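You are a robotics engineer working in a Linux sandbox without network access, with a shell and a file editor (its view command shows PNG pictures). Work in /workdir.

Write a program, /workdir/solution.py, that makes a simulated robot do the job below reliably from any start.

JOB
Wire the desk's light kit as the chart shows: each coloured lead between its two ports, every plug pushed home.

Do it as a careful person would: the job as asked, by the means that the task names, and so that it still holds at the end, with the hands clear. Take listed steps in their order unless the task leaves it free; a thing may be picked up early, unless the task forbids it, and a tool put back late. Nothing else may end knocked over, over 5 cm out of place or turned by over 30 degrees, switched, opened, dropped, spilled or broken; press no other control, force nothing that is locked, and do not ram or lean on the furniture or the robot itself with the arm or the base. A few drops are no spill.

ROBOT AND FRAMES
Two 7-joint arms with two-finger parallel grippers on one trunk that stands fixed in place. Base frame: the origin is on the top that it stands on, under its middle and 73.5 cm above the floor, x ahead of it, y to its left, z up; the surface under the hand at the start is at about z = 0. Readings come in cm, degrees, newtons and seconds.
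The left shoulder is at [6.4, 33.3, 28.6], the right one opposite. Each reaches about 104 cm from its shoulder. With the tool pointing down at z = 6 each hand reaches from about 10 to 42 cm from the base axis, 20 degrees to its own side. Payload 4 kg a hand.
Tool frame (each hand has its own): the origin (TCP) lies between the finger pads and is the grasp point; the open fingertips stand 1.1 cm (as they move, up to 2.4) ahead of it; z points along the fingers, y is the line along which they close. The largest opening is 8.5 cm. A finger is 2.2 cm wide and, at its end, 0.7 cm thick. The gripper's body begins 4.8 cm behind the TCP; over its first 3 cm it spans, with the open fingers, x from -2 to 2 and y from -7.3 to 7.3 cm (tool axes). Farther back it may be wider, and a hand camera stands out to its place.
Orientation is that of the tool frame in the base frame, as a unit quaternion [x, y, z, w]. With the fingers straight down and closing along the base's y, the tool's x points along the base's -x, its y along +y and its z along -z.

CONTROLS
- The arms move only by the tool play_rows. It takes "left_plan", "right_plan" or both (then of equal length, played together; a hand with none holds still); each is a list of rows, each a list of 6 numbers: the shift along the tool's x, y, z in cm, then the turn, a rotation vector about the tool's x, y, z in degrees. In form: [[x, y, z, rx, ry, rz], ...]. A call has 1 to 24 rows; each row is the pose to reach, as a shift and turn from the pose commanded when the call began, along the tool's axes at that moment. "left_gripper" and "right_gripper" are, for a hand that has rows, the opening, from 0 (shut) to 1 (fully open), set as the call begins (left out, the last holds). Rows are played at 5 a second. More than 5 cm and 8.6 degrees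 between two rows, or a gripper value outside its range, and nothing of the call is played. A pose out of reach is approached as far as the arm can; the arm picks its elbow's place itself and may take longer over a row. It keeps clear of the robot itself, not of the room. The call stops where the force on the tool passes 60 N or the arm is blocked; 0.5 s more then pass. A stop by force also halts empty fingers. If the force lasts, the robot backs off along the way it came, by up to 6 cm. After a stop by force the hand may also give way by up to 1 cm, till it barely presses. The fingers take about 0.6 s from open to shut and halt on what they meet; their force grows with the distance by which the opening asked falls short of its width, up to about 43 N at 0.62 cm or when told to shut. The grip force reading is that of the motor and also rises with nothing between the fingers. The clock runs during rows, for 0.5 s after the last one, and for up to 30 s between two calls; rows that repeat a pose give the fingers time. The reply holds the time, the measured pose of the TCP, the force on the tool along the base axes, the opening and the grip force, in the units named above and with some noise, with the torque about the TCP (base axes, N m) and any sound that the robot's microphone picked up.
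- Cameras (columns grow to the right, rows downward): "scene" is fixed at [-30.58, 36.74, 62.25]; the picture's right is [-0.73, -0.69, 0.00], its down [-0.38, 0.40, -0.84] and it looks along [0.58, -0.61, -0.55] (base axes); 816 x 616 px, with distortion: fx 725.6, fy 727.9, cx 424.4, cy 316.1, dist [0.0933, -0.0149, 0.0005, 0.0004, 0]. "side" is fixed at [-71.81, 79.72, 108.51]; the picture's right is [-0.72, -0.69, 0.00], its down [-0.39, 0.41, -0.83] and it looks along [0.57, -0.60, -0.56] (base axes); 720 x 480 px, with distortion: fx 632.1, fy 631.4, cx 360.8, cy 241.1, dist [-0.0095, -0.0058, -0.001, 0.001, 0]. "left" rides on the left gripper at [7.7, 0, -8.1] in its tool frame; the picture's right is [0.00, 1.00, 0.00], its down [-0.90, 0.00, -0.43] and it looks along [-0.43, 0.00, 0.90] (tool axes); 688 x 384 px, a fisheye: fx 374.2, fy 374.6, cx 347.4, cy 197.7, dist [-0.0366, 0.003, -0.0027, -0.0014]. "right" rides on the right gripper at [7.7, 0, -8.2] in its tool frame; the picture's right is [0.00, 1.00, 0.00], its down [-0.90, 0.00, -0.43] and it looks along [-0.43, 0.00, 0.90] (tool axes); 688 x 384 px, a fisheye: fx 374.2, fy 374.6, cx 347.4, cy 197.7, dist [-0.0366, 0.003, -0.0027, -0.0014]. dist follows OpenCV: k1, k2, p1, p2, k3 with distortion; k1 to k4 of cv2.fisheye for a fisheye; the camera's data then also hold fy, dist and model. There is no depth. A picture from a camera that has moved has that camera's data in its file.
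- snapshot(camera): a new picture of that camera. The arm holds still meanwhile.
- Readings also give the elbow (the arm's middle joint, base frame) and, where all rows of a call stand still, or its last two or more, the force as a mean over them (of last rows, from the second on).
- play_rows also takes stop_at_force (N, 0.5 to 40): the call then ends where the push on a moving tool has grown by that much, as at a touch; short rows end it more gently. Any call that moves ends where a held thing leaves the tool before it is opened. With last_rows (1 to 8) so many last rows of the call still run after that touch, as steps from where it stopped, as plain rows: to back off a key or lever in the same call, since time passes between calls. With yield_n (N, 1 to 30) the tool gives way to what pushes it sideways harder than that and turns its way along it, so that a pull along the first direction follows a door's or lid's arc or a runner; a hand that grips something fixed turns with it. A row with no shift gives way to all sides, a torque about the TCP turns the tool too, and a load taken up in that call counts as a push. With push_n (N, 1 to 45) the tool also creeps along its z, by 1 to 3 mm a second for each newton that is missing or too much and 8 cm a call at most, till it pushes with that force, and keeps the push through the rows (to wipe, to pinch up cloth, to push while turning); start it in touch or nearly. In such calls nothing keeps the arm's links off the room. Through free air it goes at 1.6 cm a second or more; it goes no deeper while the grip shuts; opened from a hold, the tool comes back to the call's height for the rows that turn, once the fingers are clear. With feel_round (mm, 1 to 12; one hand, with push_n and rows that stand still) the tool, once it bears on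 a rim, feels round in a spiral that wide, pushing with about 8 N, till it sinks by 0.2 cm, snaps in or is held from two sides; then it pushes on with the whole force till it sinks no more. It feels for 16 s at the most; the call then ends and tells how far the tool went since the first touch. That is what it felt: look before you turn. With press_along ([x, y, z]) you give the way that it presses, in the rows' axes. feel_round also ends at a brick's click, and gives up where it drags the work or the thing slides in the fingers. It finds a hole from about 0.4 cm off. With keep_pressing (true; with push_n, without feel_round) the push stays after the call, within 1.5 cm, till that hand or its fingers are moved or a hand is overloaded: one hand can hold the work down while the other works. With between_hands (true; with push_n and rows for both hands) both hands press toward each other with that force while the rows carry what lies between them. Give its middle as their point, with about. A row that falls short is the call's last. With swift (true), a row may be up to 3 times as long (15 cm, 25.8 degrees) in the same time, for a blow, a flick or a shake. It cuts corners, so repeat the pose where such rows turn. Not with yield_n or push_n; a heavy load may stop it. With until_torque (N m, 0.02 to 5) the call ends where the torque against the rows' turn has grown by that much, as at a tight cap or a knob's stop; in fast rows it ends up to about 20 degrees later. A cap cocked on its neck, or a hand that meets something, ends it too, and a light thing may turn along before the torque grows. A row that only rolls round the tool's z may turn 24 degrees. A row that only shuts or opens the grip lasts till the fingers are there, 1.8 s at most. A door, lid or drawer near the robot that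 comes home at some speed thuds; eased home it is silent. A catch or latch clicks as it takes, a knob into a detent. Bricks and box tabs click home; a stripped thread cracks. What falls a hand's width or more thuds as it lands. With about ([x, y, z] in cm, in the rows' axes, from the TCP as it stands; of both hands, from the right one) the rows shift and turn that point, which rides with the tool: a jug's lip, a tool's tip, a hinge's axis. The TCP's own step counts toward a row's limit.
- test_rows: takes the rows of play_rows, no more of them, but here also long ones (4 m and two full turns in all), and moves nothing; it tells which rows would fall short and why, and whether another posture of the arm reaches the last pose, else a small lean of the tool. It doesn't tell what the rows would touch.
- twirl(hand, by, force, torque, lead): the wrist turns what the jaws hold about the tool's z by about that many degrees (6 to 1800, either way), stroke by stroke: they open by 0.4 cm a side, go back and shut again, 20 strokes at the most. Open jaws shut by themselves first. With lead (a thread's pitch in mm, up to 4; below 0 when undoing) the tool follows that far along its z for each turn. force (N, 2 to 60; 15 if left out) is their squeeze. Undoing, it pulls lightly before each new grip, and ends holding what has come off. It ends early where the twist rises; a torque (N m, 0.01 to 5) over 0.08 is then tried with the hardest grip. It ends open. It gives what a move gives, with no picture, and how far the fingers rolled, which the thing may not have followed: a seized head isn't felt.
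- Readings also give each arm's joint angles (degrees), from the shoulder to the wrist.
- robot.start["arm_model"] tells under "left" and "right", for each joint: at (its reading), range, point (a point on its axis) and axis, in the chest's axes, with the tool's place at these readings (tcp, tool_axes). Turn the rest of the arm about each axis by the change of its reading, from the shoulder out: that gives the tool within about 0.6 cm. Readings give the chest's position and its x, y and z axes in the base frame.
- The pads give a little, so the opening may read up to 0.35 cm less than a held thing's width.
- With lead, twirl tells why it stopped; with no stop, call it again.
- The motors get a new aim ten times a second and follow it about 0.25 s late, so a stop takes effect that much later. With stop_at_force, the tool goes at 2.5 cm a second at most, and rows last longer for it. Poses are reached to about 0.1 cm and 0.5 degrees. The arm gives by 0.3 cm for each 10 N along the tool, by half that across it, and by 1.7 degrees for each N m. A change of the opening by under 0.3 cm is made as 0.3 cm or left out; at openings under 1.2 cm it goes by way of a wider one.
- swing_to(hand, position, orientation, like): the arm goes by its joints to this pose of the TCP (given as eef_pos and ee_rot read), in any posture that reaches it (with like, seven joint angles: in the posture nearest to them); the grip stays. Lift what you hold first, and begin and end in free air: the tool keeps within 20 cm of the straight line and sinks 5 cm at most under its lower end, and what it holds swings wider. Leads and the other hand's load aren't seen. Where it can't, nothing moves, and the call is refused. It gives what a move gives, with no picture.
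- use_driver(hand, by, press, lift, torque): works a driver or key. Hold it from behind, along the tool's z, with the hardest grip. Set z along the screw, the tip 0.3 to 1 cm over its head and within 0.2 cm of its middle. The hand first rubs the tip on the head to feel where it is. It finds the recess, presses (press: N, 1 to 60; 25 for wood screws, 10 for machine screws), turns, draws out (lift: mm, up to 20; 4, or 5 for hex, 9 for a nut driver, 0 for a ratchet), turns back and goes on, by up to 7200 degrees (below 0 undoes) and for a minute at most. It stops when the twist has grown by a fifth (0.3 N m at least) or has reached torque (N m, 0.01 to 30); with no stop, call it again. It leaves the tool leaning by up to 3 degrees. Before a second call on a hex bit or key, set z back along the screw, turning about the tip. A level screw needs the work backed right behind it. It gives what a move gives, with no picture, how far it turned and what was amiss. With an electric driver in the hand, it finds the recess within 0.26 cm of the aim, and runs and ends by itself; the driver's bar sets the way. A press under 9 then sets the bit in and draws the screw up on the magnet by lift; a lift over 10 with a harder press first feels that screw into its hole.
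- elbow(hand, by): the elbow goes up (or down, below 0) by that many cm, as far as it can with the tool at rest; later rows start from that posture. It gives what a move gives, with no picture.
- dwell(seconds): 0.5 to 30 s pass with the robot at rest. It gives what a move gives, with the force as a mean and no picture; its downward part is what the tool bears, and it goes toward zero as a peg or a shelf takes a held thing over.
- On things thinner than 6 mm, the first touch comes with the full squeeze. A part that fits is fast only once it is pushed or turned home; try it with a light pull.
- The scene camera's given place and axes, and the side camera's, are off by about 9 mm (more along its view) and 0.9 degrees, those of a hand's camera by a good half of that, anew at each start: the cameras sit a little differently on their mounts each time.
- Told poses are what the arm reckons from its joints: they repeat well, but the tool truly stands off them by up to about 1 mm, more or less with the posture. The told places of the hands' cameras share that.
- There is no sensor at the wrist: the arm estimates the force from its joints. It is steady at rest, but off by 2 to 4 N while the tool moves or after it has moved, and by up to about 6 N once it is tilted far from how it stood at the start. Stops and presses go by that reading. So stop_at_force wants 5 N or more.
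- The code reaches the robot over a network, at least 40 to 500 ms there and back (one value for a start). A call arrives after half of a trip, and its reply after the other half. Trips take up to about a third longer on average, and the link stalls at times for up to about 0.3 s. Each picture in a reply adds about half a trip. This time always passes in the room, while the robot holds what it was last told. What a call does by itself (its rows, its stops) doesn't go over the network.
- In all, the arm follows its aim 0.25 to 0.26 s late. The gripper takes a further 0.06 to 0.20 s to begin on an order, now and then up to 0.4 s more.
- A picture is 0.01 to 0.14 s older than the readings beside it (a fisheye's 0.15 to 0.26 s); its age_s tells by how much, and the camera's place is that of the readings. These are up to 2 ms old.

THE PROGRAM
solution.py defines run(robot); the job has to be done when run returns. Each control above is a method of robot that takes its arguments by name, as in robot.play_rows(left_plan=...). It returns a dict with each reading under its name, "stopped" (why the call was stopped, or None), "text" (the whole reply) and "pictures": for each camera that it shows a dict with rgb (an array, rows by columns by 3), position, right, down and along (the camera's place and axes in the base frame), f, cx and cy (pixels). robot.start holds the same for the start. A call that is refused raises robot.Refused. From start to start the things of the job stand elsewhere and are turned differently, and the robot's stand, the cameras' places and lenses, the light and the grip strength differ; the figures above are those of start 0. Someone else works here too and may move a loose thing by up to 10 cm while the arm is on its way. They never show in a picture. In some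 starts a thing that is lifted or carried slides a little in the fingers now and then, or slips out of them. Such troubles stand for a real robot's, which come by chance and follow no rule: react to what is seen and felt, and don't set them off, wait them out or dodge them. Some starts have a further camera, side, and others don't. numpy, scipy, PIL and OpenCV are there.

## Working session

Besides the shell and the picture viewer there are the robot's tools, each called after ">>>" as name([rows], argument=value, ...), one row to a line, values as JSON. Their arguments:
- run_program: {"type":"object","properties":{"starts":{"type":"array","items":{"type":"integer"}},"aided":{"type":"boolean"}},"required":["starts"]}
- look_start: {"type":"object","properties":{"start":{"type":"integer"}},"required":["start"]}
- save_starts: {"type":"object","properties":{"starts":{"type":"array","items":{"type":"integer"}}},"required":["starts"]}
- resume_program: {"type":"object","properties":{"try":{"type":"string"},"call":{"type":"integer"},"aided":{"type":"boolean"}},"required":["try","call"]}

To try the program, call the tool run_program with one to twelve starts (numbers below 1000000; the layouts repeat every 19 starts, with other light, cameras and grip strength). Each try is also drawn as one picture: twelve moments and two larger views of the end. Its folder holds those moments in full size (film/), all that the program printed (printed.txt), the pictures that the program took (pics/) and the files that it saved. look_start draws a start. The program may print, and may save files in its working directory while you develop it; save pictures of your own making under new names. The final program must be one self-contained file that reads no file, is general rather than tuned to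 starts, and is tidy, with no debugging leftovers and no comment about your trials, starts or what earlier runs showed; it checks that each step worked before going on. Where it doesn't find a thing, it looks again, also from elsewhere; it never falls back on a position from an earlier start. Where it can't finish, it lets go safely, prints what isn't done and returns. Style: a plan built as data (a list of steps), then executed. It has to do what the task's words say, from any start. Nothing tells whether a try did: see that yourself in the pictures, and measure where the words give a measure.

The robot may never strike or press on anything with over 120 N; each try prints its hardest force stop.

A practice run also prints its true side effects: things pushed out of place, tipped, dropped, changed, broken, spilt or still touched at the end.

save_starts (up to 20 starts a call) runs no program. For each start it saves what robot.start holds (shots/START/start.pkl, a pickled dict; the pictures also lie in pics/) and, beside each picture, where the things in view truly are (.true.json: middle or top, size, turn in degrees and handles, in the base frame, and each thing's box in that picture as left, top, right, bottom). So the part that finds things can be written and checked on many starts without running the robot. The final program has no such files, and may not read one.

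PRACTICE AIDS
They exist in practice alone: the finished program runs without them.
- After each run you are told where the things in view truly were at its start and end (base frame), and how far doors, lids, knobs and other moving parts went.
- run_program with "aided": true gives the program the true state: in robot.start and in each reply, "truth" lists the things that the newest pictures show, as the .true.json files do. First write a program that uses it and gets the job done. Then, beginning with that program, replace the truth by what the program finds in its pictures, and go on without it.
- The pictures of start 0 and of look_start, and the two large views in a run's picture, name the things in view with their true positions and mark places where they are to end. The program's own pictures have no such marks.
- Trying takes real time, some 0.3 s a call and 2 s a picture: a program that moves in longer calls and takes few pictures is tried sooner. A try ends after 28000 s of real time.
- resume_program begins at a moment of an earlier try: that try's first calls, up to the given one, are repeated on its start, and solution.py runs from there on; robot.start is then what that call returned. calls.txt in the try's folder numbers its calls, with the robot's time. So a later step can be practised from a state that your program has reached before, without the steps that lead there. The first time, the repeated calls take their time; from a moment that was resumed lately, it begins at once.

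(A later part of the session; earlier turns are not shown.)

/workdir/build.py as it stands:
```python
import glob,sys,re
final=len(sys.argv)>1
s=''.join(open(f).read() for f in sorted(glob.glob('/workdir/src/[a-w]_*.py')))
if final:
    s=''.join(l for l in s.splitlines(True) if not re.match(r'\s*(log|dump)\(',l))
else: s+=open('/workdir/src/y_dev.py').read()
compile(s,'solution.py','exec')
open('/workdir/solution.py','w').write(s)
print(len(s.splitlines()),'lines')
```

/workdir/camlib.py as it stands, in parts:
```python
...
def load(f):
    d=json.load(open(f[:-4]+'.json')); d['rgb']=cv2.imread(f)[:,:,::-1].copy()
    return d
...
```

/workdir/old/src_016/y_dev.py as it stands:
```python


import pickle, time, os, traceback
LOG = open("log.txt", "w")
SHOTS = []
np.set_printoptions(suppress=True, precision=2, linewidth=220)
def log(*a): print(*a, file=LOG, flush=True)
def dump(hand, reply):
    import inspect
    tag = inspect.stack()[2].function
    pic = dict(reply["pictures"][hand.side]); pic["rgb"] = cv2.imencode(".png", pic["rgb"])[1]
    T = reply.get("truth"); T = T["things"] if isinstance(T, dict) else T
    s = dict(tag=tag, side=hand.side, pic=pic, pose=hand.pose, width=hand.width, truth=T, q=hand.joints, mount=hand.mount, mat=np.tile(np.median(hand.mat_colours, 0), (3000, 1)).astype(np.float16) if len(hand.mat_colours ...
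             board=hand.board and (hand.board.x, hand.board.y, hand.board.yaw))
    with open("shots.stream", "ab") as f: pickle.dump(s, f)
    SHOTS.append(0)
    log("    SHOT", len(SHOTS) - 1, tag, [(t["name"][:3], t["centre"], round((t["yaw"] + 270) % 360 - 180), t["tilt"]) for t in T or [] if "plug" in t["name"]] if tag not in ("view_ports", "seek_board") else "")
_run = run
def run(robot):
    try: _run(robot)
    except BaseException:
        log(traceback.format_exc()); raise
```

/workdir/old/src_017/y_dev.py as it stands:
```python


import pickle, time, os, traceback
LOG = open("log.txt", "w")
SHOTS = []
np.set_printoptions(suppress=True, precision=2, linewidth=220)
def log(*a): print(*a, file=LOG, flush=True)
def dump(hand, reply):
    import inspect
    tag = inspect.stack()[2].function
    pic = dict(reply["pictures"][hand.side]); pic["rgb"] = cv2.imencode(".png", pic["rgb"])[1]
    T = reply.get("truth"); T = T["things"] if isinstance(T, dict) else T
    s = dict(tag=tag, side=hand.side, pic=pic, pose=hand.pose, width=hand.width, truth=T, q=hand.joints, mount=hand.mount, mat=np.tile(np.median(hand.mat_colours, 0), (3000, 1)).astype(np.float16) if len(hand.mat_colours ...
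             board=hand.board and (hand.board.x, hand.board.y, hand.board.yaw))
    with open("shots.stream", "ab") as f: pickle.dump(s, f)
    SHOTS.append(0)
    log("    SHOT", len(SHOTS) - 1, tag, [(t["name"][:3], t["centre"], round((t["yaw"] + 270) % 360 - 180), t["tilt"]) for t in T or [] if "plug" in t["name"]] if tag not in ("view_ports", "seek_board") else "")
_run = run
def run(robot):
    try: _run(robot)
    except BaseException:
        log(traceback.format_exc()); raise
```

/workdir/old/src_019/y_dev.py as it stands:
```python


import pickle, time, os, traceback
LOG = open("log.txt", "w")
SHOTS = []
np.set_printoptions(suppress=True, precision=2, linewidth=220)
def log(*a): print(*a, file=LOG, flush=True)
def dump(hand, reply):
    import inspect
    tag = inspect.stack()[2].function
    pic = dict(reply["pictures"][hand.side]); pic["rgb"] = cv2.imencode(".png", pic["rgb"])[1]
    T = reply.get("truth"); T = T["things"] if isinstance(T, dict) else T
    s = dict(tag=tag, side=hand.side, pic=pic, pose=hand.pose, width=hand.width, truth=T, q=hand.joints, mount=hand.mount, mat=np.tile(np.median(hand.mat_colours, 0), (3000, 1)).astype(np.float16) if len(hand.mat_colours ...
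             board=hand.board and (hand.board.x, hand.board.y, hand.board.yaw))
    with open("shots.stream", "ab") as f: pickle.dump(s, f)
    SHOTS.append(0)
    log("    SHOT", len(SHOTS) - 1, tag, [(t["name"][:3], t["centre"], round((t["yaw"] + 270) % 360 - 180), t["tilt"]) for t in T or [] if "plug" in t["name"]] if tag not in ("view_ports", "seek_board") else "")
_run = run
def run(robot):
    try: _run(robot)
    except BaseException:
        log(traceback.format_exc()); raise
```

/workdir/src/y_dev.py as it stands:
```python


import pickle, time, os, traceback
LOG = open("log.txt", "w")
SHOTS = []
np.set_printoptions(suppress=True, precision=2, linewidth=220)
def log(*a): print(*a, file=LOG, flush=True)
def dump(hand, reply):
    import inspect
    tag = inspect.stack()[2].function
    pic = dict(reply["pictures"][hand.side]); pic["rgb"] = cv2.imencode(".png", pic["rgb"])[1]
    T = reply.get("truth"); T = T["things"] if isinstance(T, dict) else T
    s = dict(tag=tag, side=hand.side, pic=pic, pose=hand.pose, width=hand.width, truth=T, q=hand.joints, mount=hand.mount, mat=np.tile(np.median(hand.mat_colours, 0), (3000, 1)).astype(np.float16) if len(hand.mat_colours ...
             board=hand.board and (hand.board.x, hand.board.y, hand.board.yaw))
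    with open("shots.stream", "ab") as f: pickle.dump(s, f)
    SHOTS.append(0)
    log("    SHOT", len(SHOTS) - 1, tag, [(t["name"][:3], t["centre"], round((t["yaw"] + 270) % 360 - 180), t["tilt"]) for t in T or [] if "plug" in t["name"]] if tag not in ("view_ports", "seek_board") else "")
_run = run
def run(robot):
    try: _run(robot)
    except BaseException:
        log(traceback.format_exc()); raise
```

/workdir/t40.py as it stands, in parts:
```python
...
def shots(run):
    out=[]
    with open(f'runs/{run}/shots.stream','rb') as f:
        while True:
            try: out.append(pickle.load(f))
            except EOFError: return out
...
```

View /workdir/v/a.png

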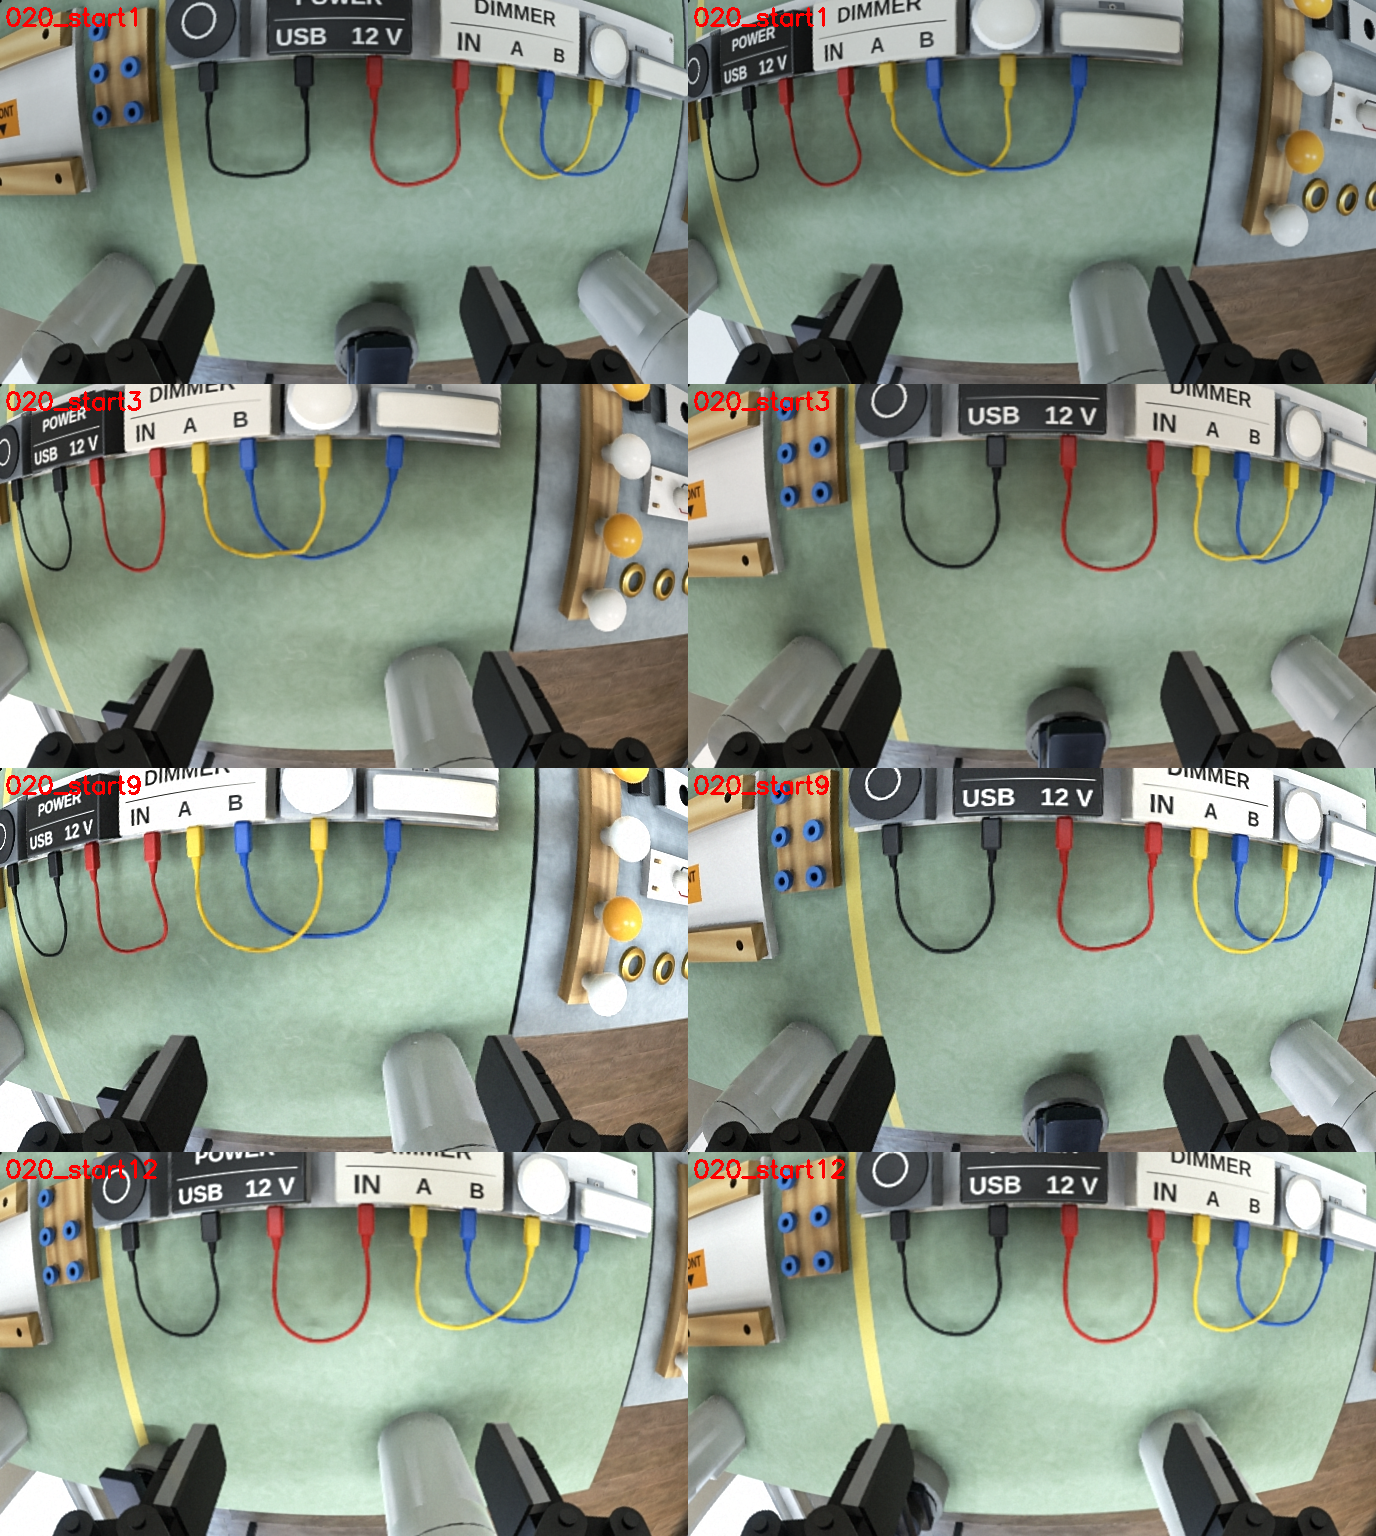

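```bash
cd /workdir; python sm.py 020_start1 | cut -c1-220 | head -50; grep -c snap runs/020_start1/log.txt; cat runs/020_start1/printed.txt | tail -5
```

```text
== 020_start1
    0.20417874202383968  [ 0.34, -0.03, -0.13, 0.07, 0.28, -0.28] ,  [ 32.47, -10.98, 0.07]  [-0.36, 0.12, -0.7 , -0.3 , -0.25, 0.16] ,  [ 32.47, -11. , 0.07] 0.030673519970712358
 bla SHIFT cord 12,-10>21,-7 l 14,6,81 F~ o1.7 |c 0.200
 blu SHIFT cord 24,-25>16,-20 l 28,-14,77 R~ o1.7 |c 1.110
 yel SHIFT cord 26,-20>19,-19 l 30,-5,73 R~ o1.7 |c -0.29 **shuffled []
 red POWER 12 V r 19,16,68 R o2.8 **slide [-0.22  0.   -0.13  0.   -3.25  0.  ] |t0.49 |p0.06
 yel SPOT l 25,-30,-61 R~ o2.8 |t0.53 |p-0.04
 blu STRIP l 22,-33,-51 R o2.8 |t0.47 **drop at [ 30.08 -28.09   5.57] |p-0.01
 red SHIFT cord 16,-1>18,-5 l 16,-10,-91 F o1.7 |c -0.09
 yel SHIFT>16,-16 l 27,-8,43 R~ o2.2
 red DIMMER IN l 13,-13,-129 R o2.3 |t0.44 |p-0.02
 bla SHIFT cord 21,-9>14,-4 l 23,-17,-59 R o1.7 |c -0.09
 bla PAD l 23,9,76 R o3.1 |tilt -13.6 q0.93 |held x-0.18 z-0.13 p0.0 q0.97 |t0.89 |f-0.09
 yel DIMMER A l 12,-13,92 R o2.8 **slide [0.39 0.   0.03 0.   0.24 0.  ] |held x-0.42 z-0.01 p0.0 q0.9 |t0.44 **drop at [ 30.3  -11.     5.44] |p-0.04
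 blu DIMMER B l 18,-12,93 R o2.8 |t0.46 |p-0.02
 bla SHIFT cord 22,4>21,9 l 21,-5,-82 F~ o1.7 |c 0.250
 bla SHIFT cord 21,3>18,6 l 24,-2,-49 R o1.7 |c 0.050
 bla POWER USB l 19,-0,-64 R~ o3.1 |tilt 5.3 q0.91 |t0.3 |p-0.18
== 020_start10
    0.18992506641832932  [-0.75, 0.27, -0.06, 0.02, -0.28, -0.11] ,  [ 32.49, -11.05, -0.05]  [ 0.08, 0.13, 1.06, -0.23, 0.55, -0.15] ,  [ 32.43, -10.98, -0.05] 0.023595938285548082
 red SHIFT cord 17,11>19,1 l 18,19,88 F~ o1.7 |c 0.100
 yel SHIFT cord 13,-14>16,-19 l 16,-28,-79 F~ o1.7 |c 1.110
 bla SHIFT cord 13,-6>18,-6 l 14,10,89 F~ o1.7 |c 1.110 **shuffled []
 bla POWER USB l 18,-16,-94 R o2.6 **drop at [25.74  3.61  8.15] !!bring it slipped out of the fingers
 blu STRIP l 25,-38,-76 R~ o2.8 |t0.41 |p-0.12
 blu DIMMER B l 25,-14,51 R o2.8 |t0.42 |p-0.07
 red DIMMER IN l 29,-12,-47 R~ o2.3 |t0.41 |p-0.07
 yel DIMMER A l 16,-8,100 R o2.8 |t0.43 |p-0.05
 yel SPOT l 17,-28,-103 R~ o2.8 |t0.39 |p-0.09
 bla POWER USB l 27,-0,-23 R o3.1 **drop at [30.07  7.25  5.5 ] |t-0.53 !!push_home it slipped out of the fingers
 red SHIFT>17,5 l 19,10,88 F~ o2.2
 bla PAD r 13,16,87 R o3.1 |t0.54 |p-0.05
 bla POWER USB r 28,3,-38 R o3.1 |tilt 5.4 q0.93 |t0.43 |p-0.05
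 red POWER 12 V r 16,6,94 R o2.8 |t0.45 |p-0.04
== 020_start11
    0.19818592346543074  [ 0.69, 0.16, 0.25, 0.01, -0.67, -0.06] ,  [ 32.41, -21.04, -0.08]  [-0.33, 0.32, 0.12, -0.34, -0.04, 0.63] ,  [ 32.39, -21.09, -0.08] 0.03982779464125122
 red SHIFT cord 17,-8>25,-5 l 21,-16,-71 R~ o1.7 |c 0.050
 bla SHIFT cord 26,-0>18,-2 l 29,-16,-82 F~ o1.7 |c -0.09 **shuffled []
 blu STRIP l 27,-38,-44 R~ o2.8 r-10 |t0.66 |p-0.07
 red POWER 12 V l 22,12,100 R o2.8 |t0.43 |p-0.06
 blu DIMMER B l 15,-23,110 F~ o2.8 |t0.34 |p-0.07
 bla PAD l 24,7,62 R o3.1 |tilt -4.3 q0.91 |t0.49 |p-0.01
 bla SHIFT cord 21,-6>19,-1 l 23,-10,-68 R o1.7 |c 0.050
 bla POWER USB l 22,-6,-57 R~ o3.1 |t0.33 |p-0.1
 red SHIFT cord 20,-18>18,-16 l 23,-22,-55 R o1.7 |c 0.050
 red DIMMER IN l 19,-22,-74 R o2.8 |t0.44 |p-0.05
 yel DIMMER A l 22,-24,65 R o2.3 |t0.45 |p-0.02
 yel SHIFT cord 18,-28>17,-17 l 17,-37,-99 F o1.7 |c -0.09
 yel SHIFT cord 16,-19>18,-15 l 12,-27,-119 F o1.7 |c 1.110
 yel SHIFT cord 15,-18>18,-16 l 10,-23,-140 F~ o1.7 |c -0.04
8
All four leads are wired as the chart shows, with every plug home.
```

```bash
cd /workdir; python build.py final; awk 'length>120 {print length": "FNR}' solution.py | sort -rn | awk '{print $1}' | uniq -c | tr '\n' ' '; python -m pyflakes solution.py 2>&1 | head; python -m pylint --version 2>&1 | head -1; python --version; python build.py
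```

```text
1514 lines
      1 176:       1 134:       1 132:       1 130:       2 128:       3 127:       4 126:       4 125:       7 124:       4 123:       7 122:       6 121: 
python3.13: No module named pyflakes
python3.13: No module named pylint
Python 3.13.15
1558 lines
```

```bash
cd /workdir; for f in src/[a-w]_*.py; do awk -v f=$f 'length>120 && $0 !~ /^ *(log|dump)\(/ {print f":"FNR": "$0}' $f; done; cat > unused.py <<'E'
import ast,sys,collections
src=open('/workdir/solution.py').read(); T=ast.parse(src)
loads=collections.Counter()
for n in ast.walk(T):
    if isinstance(n,ast.Name) and isinstance(n.ctx,ast.Load): loads[n.id]+=1
    if isinstance(n,ast.Attribute) and isinstance(n.ctx,ast.Load): loads[n.attr]+=1
for n in ast.walk(T):
    if isinstance(n,(ast.FunctionDef,ast.ClassDef)) and not loads[n.name] and not n.name.startswith('__'): print('def',n.name)
    if isinstance(n,ast.Attribute) and isinstance(n.ctx,ast.Store) and not loads[n.attr]: print('attr',n.attr,n.lineno)
    if isinstance(n,(ast.Import,ast.ImportFrom)):
        for a in n.names:
            if not loads[a.asname or a.name]: print('import',a.name)
    if isinstance(n,ast.FunctionDef):
        L={x.id for x in ast.walk(n) if isinstance(x,ast.Name) and isinstance(x.ctx,ast.Load)}
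        S={x.id for x in ast.walk(n) if isinstance(x,ast.Name) and isinstance(x.ctx,ast.Store)}|{a.arg for a in n.args.args}
        if S-L-{'_','self'}: print('local',n.name,S-L-{'_','self'})
for n in T.body:
    if isinstance(n,ast.Assign):
        for x in ast.walk(n.targets[0]):
            if isinstance(x,ast.Name) and not loads[x.id]: print('global',x.id)
    if isinstance(n,ast.ClassDef):
        for m in n.body:
            if isinstance(m,ast.AnnAssign) and not loads[m.target.id]: print('field',m.target.id)
E
python build.py final; python unused.py; python build.py; cat t16.py
```

```text
src/b_arm.py:106:         """For paths of poses: the easiest joint angles to start each with, coming from now, and the strain on its way."""
src/c_view.py:35:     """A hand camera's picture, with the tool's pose, the camera's mount error and the colours that it saw on the mat."""
src/e_board.py:47:     rows, columns = [np.arange(-n, n + 1) * cell for n in np.array(template.shape) // 2 + np.round(np.divide(reach, cell))]
src/e_board.py:73:         seen = board.world(np.array([0, y, PORT_HEIGHT]) + cell * np.array([0, j - len(scores) // 2, i - len(scores) // 2]))
src/f_leads.py:55:     """A lead's two plugs (none if not found), its cord as points from the first one's boot on, and how plain each is."""
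src/f_leads.py:121:             slopes = np.array([(patch.outline(plug.moved(change + step)) - patch.outline(plug.moved(change - step))).ravel()
src/f_leads.py:142:     """The loose plug with one end raised, if the views agree that it lies so, as it does where its cord rests on something."""
src/f_leads.py:157:     outside = np.minimum(np.maximum(abs(x) - 1.3, abs(y) - half_body(colour)[1]), np.maximum(abs(x + 1.8) - 0.6, abs(y) - 0.33))
src/f_leads.py:175:         found.append(Plug(colour, points[i, j] * [1, 1, 0] + UP * half_body(colour)[2], turn(yaws[k]), quality=scores[k, i, j]))
src/f_leads.py:182:     """Follows the cord from the plug's boot in steps of 1 cm. Gives its points, how plainly each is seen, and a mark."""
src/g_plan.py:34:         """The tool's poses from over the grasp to the goal, and up again. A plug is held up where only mat is behind it."""
src/g_plan.py:112:     p, R, _ = map(np.array, zip(*[grasp_pose(np.array([-back, 0, height]), 180 * (facing < 0), -facing * lean, 0, opening)
src/g_plan.py:114:     return p - UP * height, R, [(lean / 14) ** 2 * 0.7 + back - 0.3 + 0.5 * (facing > 0) for facing, lean, back in choices]
src/g_plan.py:150:             weighted = slopes.conj().transpose(0, 2, 1) * np.where(pinned, 1e4, friction / (abs(goal - points) + 0.3))[:, None]
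src/g_plan.py:228:         """By how many degrees the plug has to turn for a lead with these headings to end as a plain bow, with no curl."""
src/g_plan.py:247:         """The holds with which an arm reaches the port: the hold's number, the arm, its roll and pose there, the cost."""
src/g_plan.py:256:                 found += [(k, hand, roll, (goal[k], facing[k]), costs[k] + 0.06 * abs(roll) + 0.5 * (hand is not self.hand))
src/g_plan.py:283:                 if carry.hand is hand and kind not in kinds and len(mine) < 28 and not any(map(carry.resembles, self.barred)):
src/g_plan.py:305:         return [(risk_under([other.centre], area, 1.8)[0], other) for other in self.loose if other is not plug and not other.port]
src/g_plan.py:340:         if plug.quality <= 0.7 or tried > 2 + 2 * shifted or (shifted < 3 and self.hooks(plug.colour, self.route(plug, port))):
src/g_plan.py:342:         long_way = not plug.port and 180 < abs(self.sweep(plug, headings_along(self.line_to(plug)))) < 250 and shifted < 3
src/g_plan.py:367:             return min(np.linalg.norm((self.line_to(plug)[-8:] - other.centre)[:, :2], axis=1).min() for other in self.loose)
src/g_plan.py:374:         """The cost and the carries of dealing with this plug next, which may mean moving it, or one in its way, first."""
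src/g_plan.py:380:             if risk > 0.7 and self.tries[self.port_for(other), "shift"] < 2 + 3 * self.tries[self.port_for(plug), "unplug"]:
src/g_plan.py:386:         """Places on the line of the lead where fingers have room and reach: cost, index on the line, pose, opening, arm."""
src/g_plan.py:400:                                           + 0.4 * (np.cos(np.radians(yaw + flip)) > 0.5) for flip, lean, roll in choices]
src/g_plan.py:403:                 found += [(costs[k] + 0.15 * max(0, 3 - ease[k]) ** 2 + 0.5 * (hand is not self.hand), i, (p[k], R[k]), opening, hand)
src/g_plan.py:408:         """Moves of the lead picked by chance, that an arm can make: the carry, its index on the line, its shift and twist."""
src/g_plan.py:415:             shift, twist = self.chance.uniform(2, 14) * np.exp(2j * np.pi * self.chance.random()), self.chance.normal(0, 22)
src/g_plan.py:416:             place = line[i] + [shift.real, shift.imag, 0.15 - bool(plug.port) * (PORT_HEIGHT - half_body(plug.colour)[2])]
src/g_plan.py:422:                     carry = Carry(body or plug, grasp, opening, goal, cost + 0.12 * abs(shift) + 0.01 * abs(twist), hand,
src/g_plan.py:441:         costs = 0.25 * np.minimum(crossings.sum(1), 8) + 3 * np.maximum(0, 2.5 - np.linalg.norm(lines[:, -1] - plug.centre, axis=1))
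src/g_plan.py:446:         costs += 1.5 * np.maximum(0, self.board.local(lines[:, 0])[:, 0] - max(-5, self.board.local(partner.centre)[0] + 0.2))
src/g_plan.py:448:         for (weight, area), end in product(areas + [(4.6, avoid)] * (avoid is not None), (-1,) if partner.home else (-1, 0)):
src/g_plan.py:468:             found.append(replace(carries[k], cost=costs[k] + prospects[spot], outcome=(laid.centre, round(laid.yaw), prospects[spot], costs[k] - carries[k].cost, tightest[k])))
src/g_plan.py:473:         """The shift with a cost for what the fingers would run into, and with the widest opening that they can let go by."""
src/h_job.py:66:             shown = ((abs(across) < 1.1 * ahead) & (abs(down) < 0.48 * ahead) & (np.linalg.norm(rays, axis=2) < 32)).sum(1)
src/h_job.py:133:         self.tries[planner.port_for(first.plug), "plug" if first.port else "unplug" if first.plug.home else "shift"] += 1
src/h_job.py:157:             require(plug.quality > 0.65 and np.linalg.norm(plug.centre - old.centre) < 0.9, "the plug is not where it was")
src/h_job.py:195:         """Looks how the plug sits in the fingers. Gives the tool pose at which it is home, with its nose raised by pitch."""
src/h_job.py:236:             require(hand.move((seat - (short() + 2.5) * inward, R), lookout, step=0.4, stop_at_force=30), "the plug is stuck")
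1514 lines
def run
field outcome
1558 lines
from dev import *
import dev
class Rb: start=pickle.load(open('shots/0/start.pkl','rb'))
def replay(run,idx,quiet=True):
    S=shots(run);J=Job(Rb);J.calibrated=J.hands
    for h in J.hands: h.board=Board(*[s for s in S[:max(idx)+1] if s['side']==h.side and s['board']][-1]['board'])
    for h in J.hands:
        if h.side==S[idx[0]]['side']: J.hand=h;h.joints=S[idx[-1]]['q']
        else: h.joints=h.rest_joints
    V=[mk(S[k]) for k in idx];l=dev.log
    import re
    txt=open(f'runs/{run}/log.txt').read();txt=txt[txt.index(f'SHOT {idx[-1]} '):];txt=txt[:txt.index('  under')]
    J.clicked={m[0]:None for m in re.findall(r'port ([A-Z0-9 ]+?) (-?\d+\.\d+) (\S+) True',txt)}
    if quiet: dev.log=lambda *a:0
    J.leads={c:find_lead(V,J.hand.board,c,J.plugged(V,c)) for c in WIRING};dev.log=l
    for L in J.leads.values():
        for p in L.plugs: p.home=bool(p.port)
    f={c:L for c,L in J.leads.items() if L.plugs}
    J.under={c:{o for o in f if o!=c and lies_under(V,f[c],f[o])} for c in f}
    return J,V,S
if __name__=='__main__':
    run=sys.argv[1];idx=list(map(int,sys.argv[2].split(',')))
    J,V,S=replay(run,idx,len(sys.argv)<4);t=time.time()
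    w=Planner(J.hands,J.hand,J.leads,J.under,Counter(),[]).choose();print(time.time()-t,J.under)
    for c in w[:3]: print('->',c.plug.colour,c.port,c.hand.side,c.grasp[0],c.grasp[1][:,2],c.goal[0],c.cord_point,round(c.cost,1),c.opening,c.roll,c.posture.round(),c.outcome)
    ims=[]
    for v in V:
        im=overlay(v,J.leads.values(),2)
        if w:
            for (p,R),col in((w[0].grasp,(0,255,0)),(w[0].goal,(0,255,255))):
                for sg in(1,-1):
                    q=p+np.array([[-1.1,sg*w[0].opening/2,2.4],[1.1,sg*w[0].opening/2,2.4]])@R.T
                    cv2.polylines(im,[np.round(v.pixels(q)*2).astype(np.int32)],False,col,2)
        ims.append(im)
    tile(ims,1)
```

```bash
cd /workdir; cat > t41.py <<'E'
import pickle,glob,collections,numpy as np
C=collections.Counter();F=[]
for p in sorted(glob.glob('runs/01[04-79]*/shots.stream')):
    with open(p,'rb') as f:
        s=pickle.load(f)['pic']
    C[(s.get('model'),len(s['dist']),round(s['cx']/20))]+=1;F.append(s['f'])
print(C,min(F),max(F))
E
python t41.py
```

```text
Counter({('fisheye', 4, 17): 71}) 374.2 374.2
```

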